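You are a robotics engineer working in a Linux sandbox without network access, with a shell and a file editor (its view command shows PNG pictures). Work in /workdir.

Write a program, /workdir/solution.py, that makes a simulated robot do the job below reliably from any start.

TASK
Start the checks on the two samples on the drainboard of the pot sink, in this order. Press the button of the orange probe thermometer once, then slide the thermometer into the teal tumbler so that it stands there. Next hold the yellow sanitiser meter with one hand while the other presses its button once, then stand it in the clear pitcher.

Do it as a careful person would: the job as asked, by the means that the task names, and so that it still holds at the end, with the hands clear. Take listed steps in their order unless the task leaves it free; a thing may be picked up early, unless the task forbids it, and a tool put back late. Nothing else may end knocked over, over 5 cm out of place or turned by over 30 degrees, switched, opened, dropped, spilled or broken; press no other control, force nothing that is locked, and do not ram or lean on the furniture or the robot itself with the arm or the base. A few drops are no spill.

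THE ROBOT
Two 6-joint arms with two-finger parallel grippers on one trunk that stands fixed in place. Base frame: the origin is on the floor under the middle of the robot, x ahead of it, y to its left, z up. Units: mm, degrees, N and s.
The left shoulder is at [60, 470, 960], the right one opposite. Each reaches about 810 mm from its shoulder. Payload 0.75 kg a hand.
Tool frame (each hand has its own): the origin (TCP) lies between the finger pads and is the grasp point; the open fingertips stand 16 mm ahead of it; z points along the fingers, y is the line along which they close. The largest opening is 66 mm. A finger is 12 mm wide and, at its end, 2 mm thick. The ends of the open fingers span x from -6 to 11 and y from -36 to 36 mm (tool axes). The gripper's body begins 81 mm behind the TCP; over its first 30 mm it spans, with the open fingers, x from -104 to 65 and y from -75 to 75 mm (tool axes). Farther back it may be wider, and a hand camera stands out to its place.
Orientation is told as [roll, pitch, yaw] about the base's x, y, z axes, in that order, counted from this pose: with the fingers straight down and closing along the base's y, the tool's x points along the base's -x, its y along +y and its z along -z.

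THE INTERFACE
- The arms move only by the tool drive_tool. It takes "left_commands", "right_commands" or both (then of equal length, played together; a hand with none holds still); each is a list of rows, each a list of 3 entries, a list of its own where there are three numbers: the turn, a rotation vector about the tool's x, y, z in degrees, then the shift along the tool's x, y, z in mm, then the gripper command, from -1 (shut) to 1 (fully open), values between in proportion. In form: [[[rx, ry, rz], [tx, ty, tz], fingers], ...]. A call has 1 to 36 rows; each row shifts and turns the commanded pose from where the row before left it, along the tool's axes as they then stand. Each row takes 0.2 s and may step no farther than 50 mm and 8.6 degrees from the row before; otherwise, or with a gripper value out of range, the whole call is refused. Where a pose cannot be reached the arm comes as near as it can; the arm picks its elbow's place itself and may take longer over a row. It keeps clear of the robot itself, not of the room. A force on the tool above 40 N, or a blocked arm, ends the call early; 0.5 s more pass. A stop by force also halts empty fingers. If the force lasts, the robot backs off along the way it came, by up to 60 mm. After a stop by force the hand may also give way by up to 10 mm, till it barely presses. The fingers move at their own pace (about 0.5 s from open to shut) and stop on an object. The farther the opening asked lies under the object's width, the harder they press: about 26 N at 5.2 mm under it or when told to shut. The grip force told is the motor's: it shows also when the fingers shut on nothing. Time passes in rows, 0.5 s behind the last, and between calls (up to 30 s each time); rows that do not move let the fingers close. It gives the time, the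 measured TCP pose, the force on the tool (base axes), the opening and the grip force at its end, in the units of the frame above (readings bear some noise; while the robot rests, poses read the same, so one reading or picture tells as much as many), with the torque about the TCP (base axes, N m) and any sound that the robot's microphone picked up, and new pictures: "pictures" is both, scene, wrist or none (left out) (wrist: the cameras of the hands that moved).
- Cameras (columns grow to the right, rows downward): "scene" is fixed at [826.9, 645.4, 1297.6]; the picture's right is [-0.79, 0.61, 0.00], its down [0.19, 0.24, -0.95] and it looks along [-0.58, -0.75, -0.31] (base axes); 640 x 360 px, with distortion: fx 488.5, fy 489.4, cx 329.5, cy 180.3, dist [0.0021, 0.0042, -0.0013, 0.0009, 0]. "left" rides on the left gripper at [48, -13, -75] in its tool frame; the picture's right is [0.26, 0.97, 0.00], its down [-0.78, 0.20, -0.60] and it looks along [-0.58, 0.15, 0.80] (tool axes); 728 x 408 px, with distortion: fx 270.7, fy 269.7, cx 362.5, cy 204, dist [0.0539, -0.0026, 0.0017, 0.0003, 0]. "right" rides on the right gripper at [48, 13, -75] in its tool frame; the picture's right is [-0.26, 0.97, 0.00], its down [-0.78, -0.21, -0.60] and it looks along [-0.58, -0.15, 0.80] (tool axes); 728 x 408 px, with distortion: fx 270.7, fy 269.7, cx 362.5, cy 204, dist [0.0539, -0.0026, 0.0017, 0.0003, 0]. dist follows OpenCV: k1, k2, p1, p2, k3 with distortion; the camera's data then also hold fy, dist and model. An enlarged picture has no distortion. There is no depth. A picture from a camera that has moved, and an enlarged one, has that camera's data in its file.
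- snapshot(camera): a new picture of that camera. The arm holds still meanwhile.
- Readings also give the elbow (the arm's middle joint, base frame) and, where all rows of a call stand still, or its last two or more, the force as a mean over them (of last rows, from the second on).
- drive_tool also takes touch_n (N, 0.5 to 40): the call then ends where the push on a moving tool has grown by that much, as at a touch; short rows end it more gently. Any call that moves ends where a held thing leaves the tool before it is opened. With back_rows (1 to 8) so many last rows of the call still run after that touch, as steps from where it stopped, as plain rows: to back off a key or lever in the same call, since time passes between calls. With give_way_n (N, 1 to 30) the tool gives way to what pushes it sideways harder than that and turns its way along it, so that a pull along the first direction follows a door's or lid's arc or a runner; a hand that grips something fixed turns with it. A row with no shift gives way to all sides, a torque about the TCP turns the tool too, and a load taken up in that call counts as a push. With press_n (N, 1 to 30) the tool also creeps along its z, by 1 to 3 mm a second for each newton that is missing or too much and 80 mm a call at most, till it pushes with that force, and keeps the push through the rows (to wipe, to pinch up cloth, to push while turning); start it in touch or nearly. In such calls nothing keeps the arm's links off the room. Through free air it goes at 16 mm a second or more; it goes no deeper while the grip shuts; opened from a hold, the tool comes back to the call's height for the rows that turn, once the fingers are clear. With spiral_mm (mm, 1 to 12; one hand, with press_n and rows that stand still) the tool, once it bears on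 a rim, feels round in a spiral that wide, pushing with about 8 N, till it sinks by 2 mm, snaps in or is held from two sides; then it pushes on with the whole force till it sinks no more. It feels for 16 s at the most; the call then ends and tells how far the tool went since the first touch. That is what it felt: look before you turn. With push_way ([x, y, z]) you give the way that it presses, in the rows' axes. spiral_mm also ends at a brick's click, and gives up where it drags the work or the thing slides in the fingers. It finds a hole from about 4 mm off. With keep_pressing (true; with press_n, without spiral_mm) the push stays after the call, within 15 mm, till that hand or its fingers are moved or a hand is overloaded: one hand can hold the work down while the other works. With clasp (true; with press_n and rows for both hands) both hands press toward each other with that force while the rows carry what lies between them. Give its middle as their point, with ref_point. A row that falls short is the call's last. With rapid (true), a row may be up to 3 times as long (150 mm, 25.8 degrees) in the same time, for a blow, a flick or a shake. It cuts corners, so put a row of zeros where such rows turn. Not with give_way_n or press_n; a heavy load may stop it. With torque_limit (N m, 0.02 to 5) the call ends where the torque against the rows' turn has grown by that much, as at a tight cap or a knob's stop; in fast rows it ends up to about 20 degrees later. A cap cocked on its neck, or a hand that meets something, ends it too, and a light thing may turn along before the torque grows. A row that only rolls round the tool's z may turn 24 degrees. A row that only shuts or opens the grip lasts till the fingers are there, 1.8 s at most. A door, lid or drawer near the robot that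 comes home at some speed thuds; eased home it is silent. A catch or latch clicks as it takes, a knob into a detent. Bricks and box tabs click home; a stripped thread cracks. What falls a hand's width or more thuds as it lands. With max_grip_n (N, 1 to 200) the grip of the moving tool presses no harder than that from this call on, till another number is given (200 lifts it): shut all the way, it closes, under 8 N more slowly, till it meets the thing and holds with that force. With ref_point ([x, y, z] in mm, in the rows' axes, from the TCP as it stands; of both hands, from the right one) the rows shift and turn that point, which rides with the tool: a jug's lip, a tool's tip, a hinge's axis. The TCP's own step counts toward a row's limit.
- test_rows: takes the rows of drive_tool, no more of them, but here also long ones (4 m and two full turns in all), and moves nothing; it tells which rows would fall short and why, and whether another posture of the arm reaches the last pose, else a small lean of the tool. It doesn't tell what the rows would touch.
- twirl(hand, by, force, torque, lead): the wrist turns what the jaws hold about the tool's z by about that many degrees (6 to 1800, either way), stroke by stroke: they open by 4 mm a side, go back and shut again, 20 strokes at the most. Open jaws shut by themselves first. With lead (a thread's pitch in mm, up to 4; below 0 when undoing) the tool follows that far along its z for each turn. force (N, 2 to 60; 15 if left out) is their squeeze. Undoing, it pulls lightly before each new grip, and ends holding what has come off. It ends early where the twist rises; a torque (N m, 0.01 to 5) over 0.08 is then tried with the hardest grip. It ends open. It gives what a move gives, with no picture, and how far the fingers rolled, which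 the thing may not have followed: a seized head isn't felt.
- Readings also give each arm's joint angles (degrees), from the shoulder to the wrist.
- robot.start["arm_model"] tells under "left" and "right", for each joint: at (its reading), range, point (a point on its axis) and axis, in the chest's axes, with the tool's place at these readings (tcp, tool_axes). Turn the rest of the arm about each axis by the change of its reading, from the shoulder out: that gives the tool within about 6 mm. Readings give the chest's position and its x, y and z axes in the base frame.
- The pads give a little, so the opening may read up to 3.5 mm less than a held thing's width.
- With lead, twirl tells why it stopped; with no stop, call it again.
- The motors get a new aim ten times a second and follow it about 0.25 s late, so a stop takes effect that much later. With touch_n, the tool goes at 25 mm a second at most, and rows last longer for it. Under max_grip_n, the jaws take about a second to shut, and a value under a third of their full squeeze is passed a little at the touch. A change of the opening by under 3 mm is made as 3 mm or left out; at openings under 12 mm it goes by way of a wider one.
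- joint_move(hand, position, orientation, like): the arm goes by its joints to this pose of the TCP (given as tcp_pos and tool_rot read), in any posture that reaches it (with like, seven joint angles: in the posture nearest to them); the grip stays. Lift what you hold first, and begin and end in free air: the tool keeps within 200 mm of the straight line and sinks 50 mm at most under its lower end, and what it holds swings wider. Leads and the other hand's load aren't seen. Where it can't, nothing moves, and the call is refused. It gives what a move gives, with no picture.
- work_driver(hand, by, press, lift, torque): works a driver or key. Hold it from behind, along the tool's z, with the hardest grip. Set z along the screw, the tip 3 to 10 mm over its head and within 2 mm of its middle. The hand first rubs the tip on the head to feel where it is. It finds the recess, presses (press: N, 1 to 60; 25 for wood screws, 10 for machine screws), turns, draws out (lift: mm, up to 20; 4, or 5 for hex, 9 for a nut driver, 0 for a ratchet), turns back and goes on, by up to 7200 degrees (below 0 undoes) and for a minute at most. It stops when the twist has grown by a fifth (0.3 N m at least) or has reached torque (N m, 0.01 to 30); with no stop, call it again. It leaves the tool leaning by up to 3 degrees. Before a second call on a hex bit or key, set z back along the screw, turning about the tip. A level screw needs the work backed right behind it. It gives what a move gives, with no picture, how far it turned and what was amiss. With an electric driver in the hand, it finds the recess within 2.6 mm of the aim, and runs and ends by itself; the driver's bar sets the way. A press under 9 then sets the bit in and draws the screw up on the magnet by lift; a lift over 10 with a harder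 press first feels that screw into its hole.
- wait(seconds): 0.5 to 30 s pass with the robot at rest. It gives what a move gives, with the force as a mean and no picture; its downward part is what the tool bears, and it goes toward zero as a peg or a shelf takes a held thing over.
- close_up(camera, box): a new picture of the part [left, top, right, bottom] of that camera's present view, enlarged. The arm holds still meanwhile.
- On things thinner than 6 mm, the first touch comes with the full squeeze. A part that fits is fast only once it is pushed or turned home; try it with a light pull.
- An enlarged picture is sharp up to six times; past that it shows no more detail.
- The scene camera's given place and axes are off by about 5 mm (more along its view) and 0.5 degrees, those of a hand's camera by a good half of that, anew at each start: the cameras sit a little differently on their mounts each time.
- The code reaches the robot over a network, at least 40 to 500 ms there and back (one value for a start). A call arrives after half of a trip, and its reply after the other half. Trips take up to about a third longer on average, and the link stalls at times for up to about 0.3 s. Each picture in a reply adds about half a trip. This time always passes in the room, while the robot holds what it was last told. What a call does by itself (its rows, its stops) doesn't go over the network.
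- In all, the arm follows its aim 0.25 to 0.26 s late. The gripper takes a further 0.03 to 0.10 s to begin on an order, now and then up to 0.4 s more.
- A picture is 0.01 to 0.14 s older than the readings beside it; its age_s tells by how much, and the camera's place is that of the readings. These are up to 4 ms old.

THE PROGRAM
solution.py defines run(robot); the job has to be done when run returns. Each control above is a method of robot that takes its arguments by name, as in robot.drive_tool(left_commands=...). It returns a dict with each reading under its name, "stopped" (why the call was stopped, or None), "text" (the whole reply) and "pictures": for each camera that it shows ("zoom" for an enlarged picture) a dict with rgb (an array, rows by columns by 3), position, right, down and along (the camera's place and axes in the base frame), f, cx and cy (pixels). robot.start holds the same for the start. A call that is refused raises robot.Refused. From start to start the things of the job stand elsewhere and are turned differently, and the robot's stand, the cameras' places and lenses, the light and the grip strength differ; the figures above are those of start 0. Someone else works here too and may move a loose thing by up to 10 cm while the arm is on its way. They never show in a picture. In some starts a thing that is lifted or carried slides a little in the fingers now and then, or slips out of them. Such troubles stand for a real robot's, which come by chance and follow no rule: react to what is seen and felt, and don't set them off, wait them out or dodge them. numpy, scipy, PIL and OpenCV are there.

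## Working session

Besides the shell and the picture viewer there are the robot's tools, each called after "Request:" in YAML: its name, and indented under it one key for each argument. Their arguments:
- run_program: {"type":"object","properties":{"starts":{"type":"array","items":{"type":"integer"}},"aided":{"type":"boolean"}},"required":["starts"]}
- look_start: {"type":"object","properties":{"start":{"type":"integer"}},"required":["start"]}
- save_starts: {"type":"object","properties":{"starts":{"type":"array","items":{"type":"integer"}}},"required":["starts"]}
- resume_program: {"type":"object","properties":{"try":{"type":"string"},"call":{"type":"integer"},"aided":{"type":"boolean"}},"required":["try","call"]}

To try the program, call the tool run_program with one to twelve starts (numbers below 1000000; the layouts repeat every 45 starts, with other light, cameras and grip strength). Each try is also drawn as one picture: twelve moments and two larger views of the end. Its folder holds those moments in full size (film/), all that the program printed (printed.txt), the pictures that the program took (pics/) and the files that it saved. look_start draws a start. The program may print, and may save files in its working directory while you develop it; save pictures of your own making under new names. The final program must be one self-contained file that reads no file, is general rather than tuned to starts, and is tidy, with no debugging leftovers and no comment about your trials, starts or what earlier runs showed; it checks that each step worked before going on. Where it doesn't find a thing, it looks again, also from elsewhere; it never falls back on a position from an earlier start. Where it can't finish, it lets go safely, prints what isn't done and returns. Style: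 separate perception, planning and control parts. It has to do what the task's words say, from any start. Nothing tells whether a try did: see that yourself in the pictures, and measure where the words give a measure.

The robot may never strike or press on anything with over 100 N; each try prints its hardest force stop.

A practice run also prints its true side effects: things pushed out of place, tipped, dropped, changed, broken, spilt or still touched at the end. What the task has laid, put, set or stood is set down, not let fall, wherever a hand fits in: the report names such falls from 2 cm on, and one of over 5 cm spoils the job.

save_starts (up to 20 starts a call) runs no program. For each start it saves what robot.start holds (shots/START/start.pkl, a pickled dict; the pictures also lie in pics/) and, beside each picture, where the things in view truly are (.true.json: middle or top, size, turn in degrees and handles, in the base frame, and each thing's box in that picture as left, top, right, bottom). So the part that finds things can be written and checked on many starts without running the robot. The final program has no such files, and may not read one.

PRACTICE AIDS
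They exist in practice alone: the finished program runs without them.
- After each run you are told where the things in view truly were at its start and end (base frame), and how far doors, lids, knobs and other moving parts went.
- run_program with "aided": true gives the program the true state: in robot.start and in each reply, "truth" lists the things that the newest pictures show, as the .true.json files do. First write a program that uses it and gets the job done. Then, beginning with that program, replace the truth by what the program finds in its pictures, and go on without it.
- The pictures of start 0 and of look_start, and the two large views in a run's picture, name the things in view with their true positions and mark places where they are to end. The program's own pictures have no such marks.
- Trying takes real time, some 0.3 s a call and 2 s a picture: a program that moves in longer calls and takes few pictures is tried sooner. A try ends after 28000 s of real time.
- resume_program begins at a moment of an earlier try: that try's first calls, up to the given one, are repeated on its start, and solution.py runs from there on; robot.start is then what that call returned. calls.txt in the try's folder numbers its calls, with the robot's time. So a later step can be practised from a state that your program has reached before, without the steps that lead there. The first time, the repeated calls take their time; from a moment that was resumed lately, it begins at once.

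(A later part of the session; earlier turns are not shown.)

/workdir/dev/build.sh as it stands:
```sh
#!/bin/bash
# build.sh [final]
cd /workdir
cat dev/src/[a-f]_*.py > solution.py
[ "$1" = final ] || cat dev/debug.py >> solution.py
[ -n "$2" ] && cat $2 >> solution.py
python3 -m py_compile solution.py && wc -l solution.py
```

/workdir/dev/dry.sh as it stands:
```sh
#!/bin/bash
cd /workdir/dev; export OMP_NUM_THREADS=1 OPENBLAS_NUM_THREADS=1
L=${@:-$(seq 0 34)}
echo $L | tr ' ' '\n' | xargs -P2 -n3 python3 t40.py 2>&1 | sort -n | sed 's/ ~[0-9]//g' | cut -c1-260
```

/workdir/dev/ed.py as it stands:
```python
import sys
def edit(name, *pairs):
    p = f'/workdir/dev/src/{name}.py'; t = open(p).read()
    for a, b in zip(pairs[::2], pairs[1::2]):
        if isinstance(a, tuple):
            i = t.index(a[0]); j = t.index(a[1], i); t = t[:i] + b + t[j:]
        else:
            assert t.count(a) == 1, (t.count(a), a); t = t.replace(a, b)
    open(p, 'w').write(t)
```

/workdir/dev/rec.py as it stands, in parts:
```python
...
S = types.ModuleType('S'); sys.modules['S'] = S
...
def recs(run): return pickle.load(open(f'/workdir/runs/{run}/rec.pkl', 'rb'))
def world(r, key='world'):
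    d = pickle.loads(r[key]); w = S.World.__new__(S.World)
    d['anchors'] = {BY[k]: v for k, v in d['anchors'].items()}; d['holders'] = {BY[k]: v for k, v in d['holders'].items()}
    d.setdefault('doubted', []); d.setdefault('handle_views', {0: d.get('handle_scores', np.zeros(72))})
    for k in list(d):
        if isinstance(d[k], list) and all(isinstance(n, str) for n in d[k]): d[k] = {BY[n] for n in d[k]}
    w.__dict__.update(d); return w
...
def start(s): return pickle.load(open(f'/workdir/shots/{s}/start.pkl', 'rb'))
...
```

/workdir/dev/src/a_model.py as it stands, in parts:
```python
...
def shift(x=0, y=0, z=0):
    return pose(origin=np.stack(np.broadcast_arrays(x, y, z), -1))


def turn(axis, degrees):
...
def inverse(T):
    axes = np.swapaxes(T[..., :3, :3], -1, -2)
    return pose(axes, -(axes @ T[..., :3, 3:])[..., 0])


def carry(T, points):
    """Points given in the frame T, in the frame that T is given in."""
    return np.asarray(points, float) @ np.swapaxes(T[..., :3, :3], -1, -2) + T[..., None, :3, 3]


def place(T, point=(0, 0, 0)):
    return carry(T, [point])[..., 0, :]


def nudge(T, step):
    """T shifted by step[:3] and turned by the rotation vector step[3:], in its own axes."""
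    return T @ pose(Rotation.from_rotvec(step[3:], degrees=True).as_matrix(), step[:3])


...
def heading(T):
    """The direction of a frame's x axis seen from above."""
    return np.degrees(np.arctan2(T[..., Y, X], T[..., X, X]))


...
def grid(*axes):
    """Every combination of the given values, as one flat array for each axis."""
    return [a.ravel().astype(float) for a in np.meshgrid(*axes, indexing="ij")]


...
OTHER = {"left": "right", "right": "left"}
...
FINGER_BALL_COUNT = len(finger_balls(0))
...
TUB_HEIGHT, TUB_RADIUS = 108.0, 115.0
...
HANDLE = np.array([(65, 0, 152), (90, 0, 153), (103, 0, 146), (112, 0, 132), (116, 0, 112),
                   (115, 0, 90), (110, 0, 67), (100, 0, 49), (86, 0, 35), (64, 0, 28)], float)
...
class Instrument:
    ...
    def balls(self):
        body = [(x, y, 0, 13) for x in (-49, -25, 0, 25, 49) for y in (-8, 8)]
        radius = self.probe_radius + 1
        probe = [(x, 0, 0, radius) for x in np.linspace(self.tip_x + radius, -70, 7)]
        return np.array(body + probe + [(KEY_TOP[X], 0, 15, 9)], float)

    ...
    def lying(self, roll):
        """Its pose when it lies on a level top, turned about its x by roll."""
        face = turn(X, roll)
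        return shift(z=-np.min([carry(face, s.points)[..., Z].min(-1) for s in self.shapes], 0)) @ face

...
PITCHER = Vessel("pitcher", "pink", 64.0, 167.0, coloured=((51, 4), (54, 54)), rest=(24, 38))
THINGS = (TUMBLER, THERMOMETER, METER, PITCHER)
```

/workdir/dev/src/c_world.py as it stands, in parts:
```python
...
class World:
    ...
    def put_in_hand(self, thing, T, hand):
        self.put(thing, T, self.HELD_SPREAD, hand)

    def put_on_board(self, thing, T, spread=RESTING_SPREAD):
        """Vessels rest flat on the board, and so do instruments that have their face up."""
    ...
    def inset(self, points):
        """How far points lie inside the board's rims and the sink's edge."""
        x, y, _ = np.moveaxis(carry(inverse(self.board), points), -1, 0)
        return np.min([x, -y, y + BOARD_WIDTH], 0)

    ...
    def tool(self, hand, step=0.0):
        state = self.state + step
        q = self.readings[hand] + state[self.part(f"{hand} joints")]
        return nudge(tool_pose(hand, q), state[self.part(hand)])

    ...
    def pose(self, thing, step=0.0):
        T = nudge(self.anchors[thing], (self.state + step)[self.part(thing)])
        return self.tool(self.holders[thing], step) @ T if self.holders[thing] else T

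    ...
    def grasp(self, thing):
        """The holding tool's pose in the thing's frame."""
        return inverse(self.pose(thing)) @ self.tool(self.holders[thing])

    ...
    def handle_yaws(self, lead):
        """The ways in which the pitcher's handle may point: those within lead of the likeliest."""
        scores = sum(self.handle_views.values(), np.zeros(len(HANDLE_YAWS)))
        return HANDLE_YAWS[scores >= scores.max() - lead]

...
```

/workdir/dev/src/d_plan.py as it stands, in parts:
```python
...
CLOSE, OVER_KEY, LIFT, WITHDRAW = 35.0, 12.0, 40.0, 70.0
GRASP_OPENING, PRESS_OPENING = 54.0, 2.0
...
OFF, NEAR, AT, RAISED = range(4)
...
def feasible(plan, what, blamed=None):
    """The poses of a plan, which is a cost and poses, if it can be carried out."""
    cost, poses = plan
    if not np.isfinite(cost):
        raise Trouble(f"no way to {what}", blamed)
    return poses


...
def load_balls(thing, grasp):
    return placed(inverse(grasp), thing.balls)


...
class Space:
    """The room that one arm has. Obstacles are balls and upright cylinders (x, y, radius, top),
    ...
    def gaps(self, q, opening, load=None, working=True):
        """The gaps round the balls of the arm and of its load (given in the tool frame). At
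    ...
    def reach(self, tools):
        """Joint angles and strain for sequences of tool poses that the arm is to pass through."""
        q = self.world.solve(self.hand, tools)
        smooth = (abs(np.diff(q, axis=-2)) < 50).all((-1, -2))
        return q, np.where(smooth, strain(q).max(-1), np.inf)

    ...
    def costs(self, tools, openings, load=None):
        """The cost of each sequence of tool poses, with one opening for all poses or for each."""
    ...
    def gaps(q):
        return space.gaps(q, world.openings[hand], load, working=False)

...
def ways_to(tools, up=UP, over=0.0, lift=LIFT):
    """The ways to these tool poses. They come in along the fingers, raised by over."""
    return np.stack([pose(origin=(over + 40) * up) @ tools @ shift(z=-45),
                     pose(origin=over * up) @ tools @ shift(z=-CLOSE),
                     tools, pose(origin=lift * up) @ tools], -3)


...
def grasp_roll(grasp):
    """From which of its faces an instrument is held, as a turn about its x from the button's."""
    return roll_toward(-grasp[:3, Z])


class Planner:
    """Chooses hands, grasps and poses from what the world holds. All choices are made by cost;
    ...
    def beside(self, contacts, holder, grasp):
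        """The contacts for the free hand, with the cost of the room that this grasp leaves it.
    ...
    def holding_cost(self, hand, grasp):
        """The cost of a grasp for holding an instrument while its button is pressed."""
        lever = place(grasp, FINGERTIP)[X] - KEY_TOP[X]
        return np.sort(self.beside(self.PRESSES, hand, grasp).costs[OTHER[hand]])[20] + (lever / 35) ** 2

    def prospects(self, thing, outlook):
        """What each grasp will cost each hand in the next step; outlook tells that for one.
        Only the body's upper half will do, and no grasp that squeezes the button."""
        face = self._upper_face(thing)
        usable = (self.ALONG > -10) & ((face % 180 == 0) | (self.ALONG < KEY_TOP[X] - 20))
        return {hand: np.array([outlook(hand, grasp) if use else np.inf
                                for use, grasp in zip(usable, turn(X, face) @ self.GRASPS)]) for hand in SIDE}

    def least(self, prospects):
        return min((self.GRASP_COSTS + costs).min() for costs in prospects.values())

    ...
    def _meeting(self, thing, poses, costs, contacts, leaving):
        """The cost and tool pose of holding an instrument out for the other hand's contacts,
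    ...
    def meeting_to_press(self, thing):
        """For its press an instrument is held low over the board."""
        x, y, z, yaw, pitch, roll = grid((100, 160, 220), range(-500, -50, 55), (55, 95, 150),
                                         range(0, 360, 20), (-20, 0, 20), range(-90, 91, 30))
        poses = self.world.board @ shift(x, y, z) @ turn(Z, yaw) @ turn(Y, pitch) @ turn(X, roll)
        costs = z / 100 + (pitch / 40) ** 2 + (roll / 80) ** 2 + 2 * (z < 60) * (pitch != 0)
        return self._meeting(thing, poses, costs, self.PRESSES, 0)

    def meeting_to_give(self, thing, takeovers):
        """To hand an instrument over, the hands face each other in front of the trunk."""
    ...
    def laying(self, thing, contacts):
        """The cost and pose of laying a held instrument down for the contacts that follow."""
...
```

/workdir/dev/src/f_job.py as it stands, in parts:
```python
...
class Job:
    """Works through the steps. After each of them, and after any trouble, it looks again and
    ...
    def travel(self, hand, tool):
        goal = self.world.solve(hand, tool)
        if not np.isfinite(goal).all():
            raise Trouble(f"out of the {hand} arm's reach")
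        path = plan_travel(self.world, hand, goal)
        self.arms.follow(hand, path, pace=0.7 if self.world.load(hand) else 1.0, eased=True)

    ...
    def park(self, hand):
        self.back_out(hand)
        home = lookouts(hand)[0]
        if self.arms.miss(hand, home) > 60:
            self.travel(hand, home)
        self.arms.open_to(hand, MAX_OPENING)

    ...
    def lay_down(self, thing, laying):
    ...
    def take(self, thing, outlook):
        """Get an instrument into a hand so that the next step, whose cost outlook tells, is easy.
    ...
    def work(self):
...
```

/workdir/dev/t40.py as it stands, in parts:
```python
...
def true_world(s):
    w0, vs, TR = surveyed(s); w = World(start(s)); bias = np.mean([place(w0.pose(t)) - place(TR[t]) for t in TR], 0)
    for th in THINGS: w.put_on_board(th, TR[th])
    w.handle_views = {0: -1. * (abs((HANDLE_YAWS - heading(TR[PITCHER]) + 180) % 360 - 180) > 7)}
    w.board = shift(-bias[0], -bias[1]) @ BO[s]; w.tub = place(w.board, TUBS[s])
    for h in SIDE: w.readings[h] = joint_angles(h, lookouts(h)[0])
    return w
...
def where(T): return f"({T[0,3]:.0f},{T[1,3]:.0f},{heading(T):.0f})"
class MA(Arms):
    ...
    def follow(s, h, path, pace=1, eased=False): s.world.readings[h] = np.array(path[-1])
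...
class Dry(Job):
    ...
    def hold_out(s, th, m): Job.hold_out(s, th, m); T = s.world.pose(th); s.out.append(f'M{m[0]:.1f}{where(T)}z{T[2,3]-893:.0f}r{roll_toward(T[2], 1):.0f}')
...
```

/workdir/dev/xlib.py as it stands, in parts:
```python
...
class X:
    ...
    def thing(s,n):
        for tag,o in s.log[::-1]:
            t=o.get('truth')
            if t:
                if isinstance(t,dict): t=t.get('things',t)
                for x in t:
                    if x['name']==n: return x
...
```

```bash
cd /workdir/dev; cat t40.py; cat > t77.py <<'EOF'
from rec import *
import time
R = recs('034_start113')
def at(n): return [r for r in R if r['n'] <= n][-1]
pics = start(23)['pictures']
def desc(G):
    r = S.grasp_roll(G); G = S.turn(S.X, -r) @ G; z = G[:3, 2]; tip = S.place(G, S.FINGERTIP)
    return f"tip{tip} b{np.degrees(np.arctan2(-z[0], -z[2])):.0f} s{np.degrees(np.arcsin(G[2, 1])):.0f} {'A' if G[0, 0] > 0 else 'B'}{int(r) or ''}"
M = S.METER
for n in (92, 108):
    w = world(at(n), 'after'); p = S.Planner(w, pics); h = w.holders[M]
    pr = p.prospects(M, p.holding_cost)
    print(n, h, desc(w.grasp(M)), 'hold cost', p.holding_cost(h, w.grasp(M)), 'least', p.least(pr))
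    t = time.time(); print(' press', p.meeting_to_press(M)[0], time.time() - t)
    picks = p.picks(M, p.prospects(M, lambda h, g: 0.0))
    print(' lay', p.laying(M, picks)[0], 'lay for hold', p.laying(M, p.picks(M, pr))[0])
    print(' give', p.meeting_to_give(M, p.picks(M, pr, 2.5 + p.least(pr), behind=True))[0])
    for f in (0, 1):
      print(np.array(pr[h]).reshape(6, 11, 2)[2:, :, f])
    print(w.board[:3, 3], S.heading(w.board))
EOF
python3 t77.py
```

```text
"""offline dry run of the real job logic on true layouts, with perfect arms and eyes"""
from rec import *
import time
g = S.__dict__; globals().update({k: v for k, v in g.items() if not k.startswith('__') and k not in ('start',)})
BO = pickle.load(open('/workdir/dev/boards.pkl', 'rb')); TUBS = pickle.load(open('/workdir/dev/tubs.pkl', 'rb'))
def true_world(s):
    w0, vs, TR = surveyed(s); w = World(start(s)); bias = np.mean([place(w0.pose(t)) - place(TR[t]) for t in TR], 0)
    for th in THINGS: w.put_on_board(th, TR[th])
    w.handle_views = {0: -1. * (abs((HANDLE_YAWS - heading(TR[PITCHER]) + 180) % 360 - 180) > 7)}
    w.board = shift(-bias[0], -bias[1]) @ BO[s]; w.tub = place(w.board, TUBS[s])
    for h in SIDE: w.readings[h] = joint_angles(h, lookouts(h)[0])
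    return w
def desc(G):
    r = grasp_roll(G); G = turn(X, -r) @ G; z = G[:3, 2]; tip = place(G, FINGERTIP)
    return f"{tip[0]:.0f}/{np.degrees(np.arctan2(-z[0], -z[2])):.0f}/{np.degrees(np.arcsin(G[2, 1])):.0f}{'A' if G[0, 0] > 0 else 'B'}{int(r) or ''}"
def where(T): return f"({T[0,3]:.0f},{T[1,3]:.0f},{heading(T):.0f})"
class MA(Arms):
    def __init__(s, w): s.world, s.clicks, s.fingers, s.width = w, 0, dict.fromkeys(SIDE, 1.), 38
    def follow(s, h, path, pace=1, eased=False): s.world.readings[h] = np.array(path[-1])
    def pause(s, h): pass
    def open_to(s, h, o): s.fingers[h] = 2 * o / 66 - 1; s.world.openings[h] = o or s.width
    def push(s, *a): s.clicks += 1
class ME:
    def magnify(s, t): pass
    def __init__(s, w): s.w = w
    def look(s, c, things=THINGS, check_only=False): s.w.doubted -= set(things); return set(things)
class Dry(Job):
    def __init__(s, w):
        s.world, s.planner, s.out, s.exits, s.arms, s.eyes = w, Planner(w, start(0)["pictures"]), [], {}, MA(w), ME(w)
        s.surveyed, s.finished, s.pressed, s.troubles = True, False, set(), Counter()
    def come_to(s, th, C):
        c = s.planner.choose(th, C)[0]; h, way = Job.come_to(s, th, C); w = s.world; q = w.solve(h, w.pose(th) @ way)
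        tag = 'SLIDE' if C.ways is s.planner.SLIDES.ways else 'P' if C.openings[AT] < 5 else 'DRAG' if C.openings[AT] < 50 else 'H' if w.holders[th] else 'G'; s.arms.width = 4 if tag == 'DRAG' else 38
        s.out.append(f"{tag} {h[0]}{c:.1f} " + (desc(way[AT]) if tag not in 'P SLIDE'.split() else f"t{np.degrees(np.arccos(-way[AT][2, 2])):.0f}") + (f" j{q[:, 2].min():.0f}" if q[:, 2].min() < 52 else '')); return h, way
    def release(s, h, th, T, o): s.out.append('>' + where(T)); Job.release(s, h, th, T, o)
    def hold_out(s, th, m): Job.hold_out(s, th, m); T = s.world.pose(th); s.out.append(f'M{m[0]:.1f}{where(T)}z{T[2,3]-893:.0f}r{roll_toward(T[2], 1):.0f}')
    def let_loose(s, h):
        for th, v in ((THERMOMETER, TUMBLER), (METER, PITCHER)):
            if th in s.world.doubted: s.out.append(f'I{s.planner.insertion(th, v, h, inverse(s.world.pose(th)) @ s.world.tool(h))[0]:.1f} |')
        Job.let_loose(s, h)
    def attempt(s, a):
        try: a()
        except Trouble as e:
            s.out.append(f'!{e}!'); s.troubles[str(e)] += 3
            if e.blamed: s.planner.shun(e.blamed)
if __name__ == '__main__':
    for s in map(int, sys.argv[1:]):
        d = Dry(true_world(s)); t0 = time.time(); d.work()
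        print(s, *filter(None, d.out), f'{time.time() - t0:.0f}s', flush=True)
92 right tip[-9.9  0.1 -8.5] b10 s0 A hold cost inf least 1.956389544006095
 press inf 0.30710315704345703
 lay 2.0237983621659805 lay for hold 5.9016819484076155
 give 5.524430633345018
[[1.7 1.7 2.1 2.7 3.6 6.6 inf inf inf inf inf]
 [0.7 1.1 1.7 2.4 4.3 inf inf inf inf inf 4.4]
 [0.6 1.2 2.  3.3 9.2 inf inf inf inf 3.6 2.2]
 [1.3 2.1 3.3 8.9 inf inf inf inf 6.7 2.3 1.4]]
[[ 2.1  2.7  3.4  5.4  inf  inf  inf  inf  inf  inf  6.7]
 [ 1.7  2.4  3.4  inf  inf  inf  inf  inf 10.   4.3  2.9]
 [ 1.5  2.3  8.2  inf  inf  inf  inf  7.3  3.1  2.   1.1]
 [ 2.4  3.9  inf  inf  inf  inf  8.6  3.2  2.   1.2  0.6]]
[263. 339. 893.] 0.0
108 left tip[44.3 -0.  -1.7] b52 s-1 B180 hold cost 0.21170306948035508 least 0.616225
 press inf 1.1573450565338135
 lay inf lay for hold inf
 give 2.5913453752096967
[[1.7 1.7 1.7 1.7 1.7 1.7 1.7 1.7 1.7 1.7 1.7]
 [0.7 0.7 0.7 0.7 0.7 0.7 0.7 0.7 0.7 0.7 0.7]
 [0.2 0.2 0.2 0.2 0.2 0.2 0.2 0.2 0.2 0.2 0.2]
 [0.2 0.2 0.2 0.2 0.2 0.2 0.2 0.2 0.2 0.2 0.2]]
[[1.7 1.7 1.7 1.7 1.7 1.7 1.7 1.7 1.7 1.7 1.7]
 [0.7 0.7 0.7 0.7 0.7 0.7 0.7 0.7 0.7 0.7 0.7]
 [0.2 0.2 0.2 0.2 0.2 0.2 0.2 0.2 0.2 0.2 0.2]
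 [0.2 0.2 0.2 0.2 0.2 0.2 0.2 0.2 0.2 0.2 0.2]]
[263. 339. 893.] 0.0
```

```bash
cd /workdir/dev; grep -n "def lying" -A14 src/a_model.py; grep -n "def roll_toward" -A8 src/a_model.py; cat > t78.py <<'EOF'
exec(open('t77.py').read().split("for n in")[0])
from S import *
w = world(at(108), 'after'); p = Planner(w, pics); h = w.holders[M]; G = w.grasp(M)
print(grasp_roll(G))
x, y, yaw = grid(range(70, 311, 30), range(-550, -50, 30), range(0, 360, 15))
poses = w.board @ shift(x, y) @ turn(Z, yaw) @ M.lying(-grasp_roll(G))
moves = ways_to(poses @ G)[:, (RAISED, OFF, NEAR, AT)]
sp = Space(w, h, M)
safe = w.inset(carry(poses, M.footprint)).min(-1) > 35
r = sp.reach(moves)[1]
c = sp.costs(moves, GRASP_OPENING, load_balls(M, G))
print(len(poses), safe.sum(), np.isfinite(r).sum(), (safe & np.isfinite(r)).sum(), (safe & np.isfinite(c)).sum())
ok = safe & np.isfinite(r)
q = sp.reach(moves[ok])[0]
g = sp.gaps(q[:, 3], GRASP_OPENING, load_balls(M, G))
print(np.bincount(g.argmin(-1)), np.sort(g.min(-1))[::-1][:10], FINGER_BALL_COUNT, g.shape)
print(moves[ok][0, 3])
EOF
python3 t78.py
```

```text
273:    def lying(self, roll):
274-        """Its pose when it lies on a level top, turned about its x by roll."""
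275-        face = turn(X, roll)
276-        return shift(z=-np.min([carry(face, s.points)[..., Z].min(-1) for s in self.shapes], 0)) @ face
277-
278-    def standing(self, facing, tip_out, tip_height, lean):
279-        """Its pose with the probe down. The tip lies tip_out toward facing, and it leans back."""
280-        return turn(Z, facing) @ shift(tip_out, 0, tip_height) @ turn(Y, -90 - lean) @ shift(-self.tip_x)
281-
282-
283-@dataclass(frozen=True)
284-class Vessel:
285-    """coloured gives the coloured part's (radius, z) at both ends. rest tells how far off the
286-    middle an instrument is let go: at its tip, and the other way at the rim."""
287-    name: str
79:def roll_toward(direction, step=90):
80-    """The turn about x, in whole steps, that brings the z axis nearest to a direction."""
81-    return step * np.round(np.degrees(np.arctan2(-direction[Y], direction[Z])) / step)
82-
83-
84-def length(vectors):
85-    return np.linalg.norm(vectors, axis=-1)
86-
87-
180.0
3672 2034 1111 725 0
[  1   2   2  11  25   0   9   0   6   2   8  31  10   9  15   3   1   2  16  12   2   8   6  20  74 263  13  14   0   0   0  17   1  15   0   0   0   0   4  12  22   0   0   0   0   0   9   1   4
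   0   4   0   2   0   5   4  36   7   5   8   2   1   1] [-12.9 -12.9 -12.9 -12.9 -12.9 -12.9 -12.9 -12.9 -12.9 -12.9] 14 (725, 64)
[[ -0.   -1.    0.  332.8]
 [ -0.6  -0.   -0.8  28.3]
 [  0.8  -0.   -0.6 920.9]
 [  0.    0.    0.    1. ]]
```

```bash
cd /workdir/dev; cp -r src src_v5; cat > /tmp/e.py <<'EOF'
from ed import edit
edit('d_plan', '''        """For its press an instrument is held low over the board."""
''', '''        """For its press an instrument is held low over the board, if that can be done."""
''', '''        return self._meeting(thing, poses, costs, self.PRESSES, 0)

    def meeting_to_give(self, thing, takeovers):
        """To hand an instrument over, the hands face each other in front of the trunk."""
''', '''        low = self._meeting(thing, poses, costs, self.PRESSES, 0)
        return low if np.isfinite(low[0]) else self.meeting_face_on(thing, self.PRESSES)

    def meeting_face_on(self, thing, contacts):
        """The hands face each other in front of the trunk, as to hand an instrument over."""
''', '''        return self._meeting(thing, poses, costs, takeovers, WITHDRAW)
''', '''        return self._meeting(thing, poses, costs, contacts, WITHDRAW)
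''', '''    def laying(self, thing, contacts):
        """The cost and pose of laying a held instrument down for the contacts that follow."""
        hand, grasp = self.world.holders[thing], self.world.grasp(thing)
''', '''    def laying(self, thing, outlook):
        """The cost and pose of laying a held instrument down, to be picked up anew for a step
        whose cost outlook tells."""
        hand, grasp = self.world.holders[thing], self.world.grasp(thing)
        contacts = self.picks(thing, self.prospects(thing, outlook))
''')
EOF
grep -n "laying\|meeting_to_give" src/*.py t40.py
```

```text
src/d_plan.py:482:    def meeting_to_give(self, thing, takeovers):
src/d_plan.py:492:    def laying(self, thing, contacts):
src/d_plan.py:493:        """The cost and pose of laying a held instrument down for the contacts that follow."""
src/f_job.py:188:    def lay_down(self, thing, laying):
src/f_job.py:190:        T = feasible(laying, f"lay the {thing.name} down")
src/f_job.py:220:        meeting = planner.meeting_to_give(thing, takeovers)
src/f_job.py:221:        laying = planner.laying(thing, planner.picks(thing, prospects))
src/f_job.py:222:        if laying[0] < meeting[0]:
src/f_job.py:223:            self.lay_down(thing, laying)
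src/f_job.py:339:            self.lay_down(thing, self.planner.laying(thing, picks))
```

```bash
cd /workdir/dev; cat > /tmp/e.py <<'EOF'
from ed import edit
edit('d_plan', '''        """For its press an instrument is held low over the board."""
''', '''        """For its press an instrument is held low over the board, if that can be done."""
''', '''        return self._meeting(thing, poses, costs, self.PRESSES, 0)

    def meeting_to_give(self, thing, takeovers):
        """To hand an instrument over, the hands face each other in front of the trunk."""
''', '''        low = self._meeting(thing, poses, costs, self.PRESSES, 0)
        return low if np.isfinite(low[0]) else self.meeting_face_on(thing, self.PRESSES)

    def meeting_face_on(self, thing, contacts):
        """The hands face each other in front of the trunk, as to hand an instrument over."""
''', '''        return self._meeting(thing, poses, costs, takeovers, WITHDRAW)
''', '''        return self._meeting(thing, poses, costs, contacts, WITHDRAW)
''', '''    def dragging(self, thing, hand, hold, opening, contacts):
''', '''    def laying_aside(self, thing):
        return self.laying(thing, self.picks(thing, self.prospects(thing, any_grasp)))

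    def dragging(self, thing, hand, hold, opening, contacts):
''', '''class Planner:
''', '''def any_grasp(hand, grasp):
    """The outlook of a step that asks nothing of the grasp."""
    return 0.0


class Planner:
''')
edit('f_job', '''    def lay_down(self, thing, laying):
        world, hand = self.world, self.world.holders[thing]
        T = feasible(laying, f"lay the {thing.name} down")
''', '''    def lay_down(self, thing, T):
        world, hand = self.world, self.world.holders[thing]
''', '''    def hold_out(self, thing, meeting):
''', '''    def hold_out(self, thing, tool):
''', '''        self.travel(holder, feasible(meeting, f"hold the {thing.name} out"))
''', '''        self.travel(holder, tool)
''', '''planner.meeting_to_give(''', '''planner.meeting_face_on(''',
'''            self.lay_down(thing, laying)
            return
        self.hold_out(thing, meeting)
''', '''            self.lay_down(thing, laying[1])
            return
        self.hold_out(thing, feasible(meeting, f"change the grasp on the {thing.name}"))
''', '''    def take(self, thing, outlook):
        """Get an instrument into a hand so that the next step, whose cost outlook tells, is easy.
        It may go by other places and the other hand, but each such detour counts for more."""
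''', '''    def take(self, thing, outlook, plan):
        """Get an instrument into a hand so that the next step is easy, and return that step's
        poses. outlook tells its cost for any grasp, and plan plans it for the present one. The
        instrument may go by other places and the other hand, but each such detour counts for more."""
''', '''other_way + 0.5:
                return
''', '''other_way + 0.5:
                cost, poses = plan(thing)
                if np.isfinite(cost):
                    return poses
''', '''            self.take(thing, planner.holding_cost)
            holder = world.holders[thing]
            self.hold_out(thing, planner.meeting_to_press(thing))
            contacts = planner.beside(contacts, holder, world.grasp(thing))
''', '''            self.hold_out(thing, self.take(thing, planner.holding_cost, planner.meeting_to_press))
            contacts = planner.beside(contacts, world.holders[thing], world.grasp(thing))
''', '''        world, arms = self.world, self.arms
        self.take(thing, lambda hand, grasp: self.planner.insertion(thing, vessel, hand, grasp)[0])
        hand = world.holders[thing]
        self.park(OTHER[hand])
        insertion = self.planner.insertion(thing, vessel, hand, world.grasp(thing))
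        poses = feasible(insertion, f"the {vessel.name}")
''', '''        world, arms, insertion = self.world, self.arms, partial(self.planner.insertion, thing, vessel)
        poses = self.take(thing, lambda hand, grasp: insertion(hand, grasp)[0],
                          lambda held: insertion(world.holders[held], world.grasp(held)))
        hand = world.holders[thing]
        self.park(OTHER[hand])
''', '''            picks = self.planner.picks(thing, self.planner.prospects(thing, lambda hand, grasp: 0.0))
            self.lay_down(thing, self.planner.laying(thing, picks))
''', '''            self.lay_down(thing, self.take(thing, any_grasp, self.planner.laying_aside))
''')
EOF
PYTHONPATH=. python3 /tmp/e.py; sed -i "s/s.out.append(f'M{m\[0\]:.1f}/s.out.append(f'M/" t40.py; sed -i 's/meeting_to_give/meeting_face_on/' t77.py; python3 t77.py | grep -v "^ \?\["; ./dry.sh > dry_new.txt; grep -c . dry_new.txt; grep '!' dry_new.txt; cut -c1-200 dry_new.txt | head -40
```

```text
92 right tip[-9.9  0.1 -8.5] b10 s0 A hold cost inf least 1.956389544006095
 press inf 0.6656177043914795
 lay 2.0237983621659805 lay for hold 5.9016819484076155
 give 5.524430633345018
108 left tip[44.3 -0.  -1.7] b52 s-1 B180 hold cost 0.21170306948035508 least 0.616225
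 press 1.8505162935770438 1.5082130432128906
 lay inf lay for hold inf
 give 2.5913453752096967
35
0 P r1.7 t43 j52 G r5.4 -25/20/0A j43 M(371,13,140)z150r90 H l0.6 10/10/0A180 I0.0 | G r2.6 10/-30/0A M(361,13,120)z55r0 P l1.3 t43 >(360,-17,134) G r2.1 10/10/8A j49 I0.6 | 12s
1 P l0.3 t15 G l0.3 -8/10/0A I0.0 | G l2.4 10/-30/0A M(409,59,-119)z55r-30 P r1.4 t43 >(409,54,-104) G r3.0 10/20/-8A j49 I0.8 | 10s
2 P r1.3 t30 j49 G r2.6 10/-20/-8A j51 I0.7 | G r3.0 10/-40/0A M(477,-32,121)z55r30 P l0.8 t30 >(357,-88,150) G r1.0 10/10/0A I0.5 | 12s
3 P l1.8 t30 j45 DRAG l1.9 -110/11/-27B j46 >(500,141,97) G l2.0 -8/-0/8A j43 I0.0 | G l6.0 10/-30/-8B M(453,52,-56)z55r-0 P r2.7 t55 M(424,24,-41)z210r41 H r3.1 44/-0/0A180 I1.6 | 12s
4 P l0.9 t30 G l1.8 -8/30/0A j48 I0.0 | G l2.7 -8/-30/0A M(357,58,-140)z55r-0 P r0.7 t30 >(357,53,-150) G r1.3 10/20/0A I0.5 | 11s
5 P l2.2 t43 DRAG l0.7 -110/-21/-15B >(506,171,59) G l1.2 -8/-0/8A I0.0 | G l2.8 10/-30/0A M(405,115,-99)z55r0 P r1.3 t43 >(407,-0,-104) G r1.4 10/20/0A I0.9 | 11s
6 P l0.2 t15 G l0.2 -8/10/0A I0.0 | G l2.7 10/-30/0A M(356,57,-140)z95r-30 P r1.6 t43 >(356,112,-75) G l2.2 10/10/0A I0.9 | 13s
7 P l0.7 t30 G l1.2 10/40/0A I0.1 | G l3.9 44/50/0A M(475,19,79)z55r-0 P r2.2 t55 >(475,-71,164) G r1.3 28/20/0A j49 I0.0 | 13s
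8 P l0.7 t30 G l3.0 10/-10/-15A j49 I0.0 | G l2.4 10/-30/0A M(356,59,-140)z55r-0 P r1.3 t43 >(356,84,-135) G r2.2 10/30/0A I0.6 | 13s
9 P r1.0 t30 G r3.8 10/-21/-15A j50 I0.3 | G l3.0 10/-40/0A M(357,-92,-80)z55r0 P r0.8 t30 >(357,-92,-90) G r0.8 10/20/0A I0.4 | 11s
10 P l1.1 t30 DRAG l1.8 -110/33/-27B j51 >(507,60,94) G l1.2 -8/30/0A I0.1 | G l3.9 10/-40/8A M(460,-42,-100)z55r-30 P r0.6 t15 >(460,-17,-75) G r2.2 10/20/-8A j50 I0.8 | 12s
11 P l0.7 t30 G l0.6 -8/30/0A I0.0 | G r3.4 10/-30/8A j52 M(358,12,140)z55r0 P l1.3 t43 >(358,-18,150) G r1.6 10/10/8A I0.6 | 10s
12 P l1.5 t43 G l3.1 -8/-30/0B >(445,69,-75) G l0.9 10/-10/0A j50 I0.0 | G r3.5 10/-30/8A M(355,64,120)z95r30 P l1.4 t43 M(415,64,-40)z150r-90 H l4.8 -42/-10/-0B-180 M(415,9,-46)z270r-0 H r1.1 10/20/0
13 P r2.8 t43 G l4.3 -42/-40/0B j51 >(327,-12,-105) G l2.5 -8/-10/0A I0.8 | G l2.7 10/-30/0A j52 M(417,-37,-120)z55r-30 P r1.4 t43 >(357,-42,-105) G r0.8 10/10/0A I0.5 | 12s
14 P r1.3 t43 DRAG r1.5 -110/-0/-27B >(429,-26,108) G l0.9 -8/30/0A I0.2 | G r3.1 10/-30/0A M(357,26,80)z55r-0 P l1.3 t43 >(357,-84,135) G r1.0 10/10/0A I0.5 | 14s
15 P l0.7 t30 G l1.4 -8/30/8A I0.0 | DRAG l1.4 -160/-40/0B >(470,42,-90) G l2.5 10/-30/0A M(414,111,-119)z55r-0 P r1.5 t43 >(416,51,-119) G r1.7 28/20/0A I0.4 | 20s
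16 P l0.6 t15 G l0.3 -8/10/0A I0.0 | DRAG l1.7 -110/-0/-15B >(419,60,-76) G l2.4 10/-30/0A M(407,62,-80)z55r-0 P r1.3 t43 >(408,2,-104) G r1.2 10/20/0A I0.7 | 16s
17 P l0.6 t15 G l4.0 -42/-20/0A >(506,239,60) G l0.2 -8/10/0A I0.0 | G l3.0 10/-20/0A M(356,59,-120)z55r0 P r2.4 t55 >(356,59,-120) G r1.1 10/20/0A I0.4 | 11s
18 P l1.5 t43 DRAG l1.2 -110/-11/-27B >(534,333,91) G l0.3 -8/-0/0A I0.0 | G l5.4 10/-0/-8A >(462,340,-179) G l3.1 10/-20/0A M(405,159,-179)z95r-0 P r3.0 t55 M(468,-5,-119)z270r-41 H r1.6 44/-0/0A180 
19 P l0.9 t30 DRAG l1.4 -110/22/-27B >(504,108,97) G l1.3 -8/10/8A j49 I0.0 | G l2.5 10/-30/0A M(409,-43,-140)z55r-30 P r1.4 t43 >(409,37,-90) G r1.9 28/20/-8A I0.4 | 14s
20 P l0.7 t30 G l3.2 -8/21/15A j47 I0.0 | G l2.4 10/-30/0A M(409,61,-80)z55r0 P r1.3 t43 >(409,31,-120) G r1.0 10/20/0A I0.4 | 12s
21 P r0.7 t30 G r3.7 28/30/0A >(357,-92,-104) G r1.2 -8/-0/0A I1.0 | G r4.6 -8/10/0A >(417,-151,-59) G r2.3 10/-30/0A M(357,-92,160)z55r-0 P l1.4 t43 >(357,-92,150) G r1.0 10/10/0A I0.5 | 13s
22 P l0.7 t30 G l1.2 10/-10/-8A I0.0 | G l3.1 10/-30/-8A M(409,-49,-119)z55r-30 P r1.4 t43 >(408,1,-89) G r2.2 10/10/-8A j49 I0.9 | 10s
23 P l3.0 t55 j51 DRAG l2.7 -110/-13/38B j46 >(472,111,-125) G l1.0 -8/-0/-8A I0.0 | G l5.4 10/-31/15A M(417,10,-121)z95r-30 P r0.8 t30 >(418,95,-106) G r2.3 28/30/-8A I0.4 | 13s
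24 P r0.9 t15 j50 G r3.3 -8/20/0A >(385,-43,165) G l0.9 -8/30/0A I0.0 | G l2.5 10/-30/0A M(475,18,-40)z95r-30 P r1.3 t43 >(385,-13,-90) G r0.8 28/20/0A I0.0 | 14s
25 P l0.5 t15 G l5.0 44/40/8A I0.2 | G l3.2 10/-40/0A M(405,57,-140)z95r-30 P r0.8 t30 M(465,2,-119)z330r-41 H r1.6 44/10/0A180 I0.4 | 15s
26 P l0.3 t15 G l0.7 -8/-0/0A j48 I0.0 | G l3.9 10/-30/8A M(458,56,-100)z55r-30 P r0.9 t30 M(420,-109,-90)z210r0 H r1.9 44/10/0A180 I0.8 | 13s
27 P r1.4 t43 DRAG l1.0 -110/-40/0B >(492,-177,-74) G r1.4 -8/-0/0A j47 I0.7 | G r2.8 10/-30/0A M(357,-145,140)z55r-0 P l1.4 t43 >(357,-150,150) G r1.0 10/10/0A I0.5 | 16s
28 P l0.8 t30 G l1.6 28/30/0A I0.1 | G l4.7 28/30/0B M(405,74,140)z95r30 P r5.2 t55 >(435,-11,180) G r1.8 28/20/0A j48 I0.5 | 15s
29 P l0.8 t30 G l3.4 10/-10/-15A j45 I0.0 | G r5.2 -25/-0/0A >(359,-77,-75) G r3.7 10/-20/-8A j52 M(358,-42,140)z55r0 P l1.6 t43 >(419,-77,-59) G r3.8 10/-0/0A j44 I1.9 | 18s
30 P r0.7 t30 G r5.0 44/20/-8A j50 >(416,44,-135) G l1.3 10/-0/-8A j50 I0.0 | SLIDE r1.6 t15 >(360,-90,-86) G l2.8 -8/-30/0A M(356,-96,-100)z55r-30 P r0.8 t30 >(356,-46,-75) G r0.8 10/10/0A I0.5 | 18s
31 P l1.9 t43 SLIDE l3.1 t43 >(462,82,90) G l0.4 -8/20/0A I0.0 | G l3.4 -8/-30/0A M(357,56,-119)z55r-30 P r0.8 t30 >(356,81,-104) G r1.8 28/20/0A I0.4 | 14s
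32 P l0.7 t30 G l3.5 10/21/-15A j44 I0.0 | G l2.4 10/-30/0A M(358,56,-120)z55r-0 P r1.4 t43 >(358,51,-105) G r1.4 10/20/0A I0.7 | 13s
33 P l1.0 t30 G l3.9 28/50/8A j42 I0.2 | G l6.1 10/-21/15A j45 M(357,13,-120)z55r-30 P r1.4 t43 M(417,68,-180)z210r-90 H r1.9 44/30/0A180 I0.4 | 14s
34 P l1.3 t43 SLIDE l2.5 t43 >(582,293,72) G l1.1 -8/-0/8A I0.0 | G l2.4 10/-30/0A M(357,1,-119)z55r-30 P r1.5 t43 >(357,21,-104) G r1.4 10/10/0A j48 I0.5 | 15s
```

```bash
cd /workdir/dev; ./build.sh debug
cat > fuzz.py <<'EOF'
"""dry runs on disturbed layouts, with noisy grasps"""
from t40 import *
def clash(w, th):
    T = w.pose(th); fp = carry(T, th.footprint)
    if w.inset(fp).min() < 18: return True
    pts = carry(T, th.balls[:, :3]) if isinstance(th, Instrument) else None
    def discs(t):
        P = w.pose(t)
        if isinstance(t, Instrument): return np.c_[carry(P, t.balls[:, :3])[:, :2], t.balls[:, 3]]
        d = [[P[0, 3], P[1, 3], t.radius]]
        if t is PITCHER: d += [[*p[:2], 10] for p in carry(P @ turn(Z, w.handle_yaws(0)[0]), HANDLE)]
        return np.array(d)
    a = discs(th); b = np.concatenate([discs(t) for t in THINGS if t is not th] + ([[[*w.tub[:2], TUB_RADIUS]]] if w.tub is not None else []))
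    return (cdist(a[:, :2], b[:, :2]) - a[:, 2:] - b[:, 2]).min() < 22
def disturbed(seed):
    rng = np.random.default_rng(seed); s = seed % 35; w = true_world(s)
    for th in THINGS:
        T0 = w.pose(th); hv = dict(w.handle_views)
        for _ in range(200):
            r = (45 if isinstance(th, Vessel) else 70) * rng.uniform() ** .5; a = rng.uniform(0, 6.283)
            T = shift(r * np.cos(a), r * np.sin(a)) @ T0 @ turn(Z, rng.normal() * 25)
            w.put_on_board(th, T); w.handle_views = {0: np.roll(hv[0], int(rng.normal() * 8))} if th is PITCHER else hv
            if not clash(w, th) and place(w.pose(th))[X] < max(place(T0)[X], 600) + 5: break
        else: w.put_on_board(th, T0); w.handle_views = hv
    return w, rng
class Fuzz(Dry):
    def check_hold(s, th):
        Job.check_hold(s, th); w = s.world; h = w.holders[th]
        if s.last != (th, h):
            s.last = th, h; k = 3 if s.rng.uniform() < .15 else 1
            G = w.grasp(th); w.put_in_hand(th, w.tool(h) @ inverse(nudge(G, k * s.rng.normal(size=6) * (2, .3, 1.5, 1, 2, .7))), h)
    def release(s, *a): s.last = None; Dry.release(s, *a)
if __name__ == '__main__':
    for seed in map(int, sys.argv[1:]):
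        w, rng = disturbed(seed); d = Fuzz(w); d.rng, d.last = rng, None; t0 = time.time()
        lay = ' '.join(where(w.pose(t)) for t in THINGS)
        import io, contextlib
        with contextlib.redirect_stdout(io.StringIO()): d.work()
        print(seed, 'OK' if d.finished else 'FAIL', lay, *filter(None, d.out), f'{time.time() - t0:.0f}s', flush=True)
EOF
(export OMP_NUM_THREADS=1 OPENBLAS_NUM_THREADS=1; nohup sh -c "seq 0 209 | xargs -P2 -n5 python3 fuzz.py > fuzz1.txt 2>&1" >/dev/null 2>&1 &) ; sleep 45; cut -c1-200 fuzz1.txt
```

```text
2202 solution.py
5 OK (528,256,0) (595,103,-2) (374,94,-84) (601,-163,0) P l2.2 t43 G l3.5 -25/-30/0A >(466,61,-74) G l1.0 10/-20/0A I1.4 | G r4.8 44/40/-8B M(405,115,-99)z55r0 P l1.1 t30 >(408,-60,-89) G r1.9 10/10/0
0 OK (329,242,0) (569,-189,-102) (373,-45,126) (354,-216,0) P r0.5 t15 G r3.2 -8/30/0A >(361,73,-136) G l0.3 -8/-0/0A I0.0 | G r4.5 28/-20/0A M(360,-42,139)z55r-0 P l3.2 t55 >(360,-47,150) G r1.2 10/2
6 OK (406,319,0) (523,203,130) (335,66,-143) (377,-68,0) P l0.3 t15 G l0.4 -8/10/0A I0.0 | G l3.1 10/-30/-8A M(356,112,-160)z95r-0 P r0.8 t30 >(356,112,-90) G l1.9 10/10/0A I1.2 | 11s
1 OK (423,322,0) (530,206,129) (419,69,-92) (395,-118,0) P l0.3 t15 G l0.3 -8/10/0A I0.0 | G l2.4 10/-30/0A M(409,59,-120)z55r-30 P r1.5 t43 M(470,-51,-70)z210r-0 H r1.7 44/20/0A180 I0.4 | 14s
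7 OK (395,169,0) (562,86,83) (440,48,73) (413,-222,0) P l0.7 t30 G l2.1 10/40/8A j52 I0.1 | G r3.3 10/-30/0A j50 M(355,20,120)z55r-0 P l1.4 t43 >(355,-10,134) G r2.4 10/10/8A j47 I0.5 | 10s
2 OK (434,116,0) (557,-220,-4) (461,-50,34) (415,-329,0) P r0.9 t30 G r2.2 10/-20/8A I0.3 | G r3.1 10/-30/0A M(477,-32,120)z55r30 P l1.3 t30 >(388,-118,136) G r1.0 10/10/0A I0.5 | 12s
```

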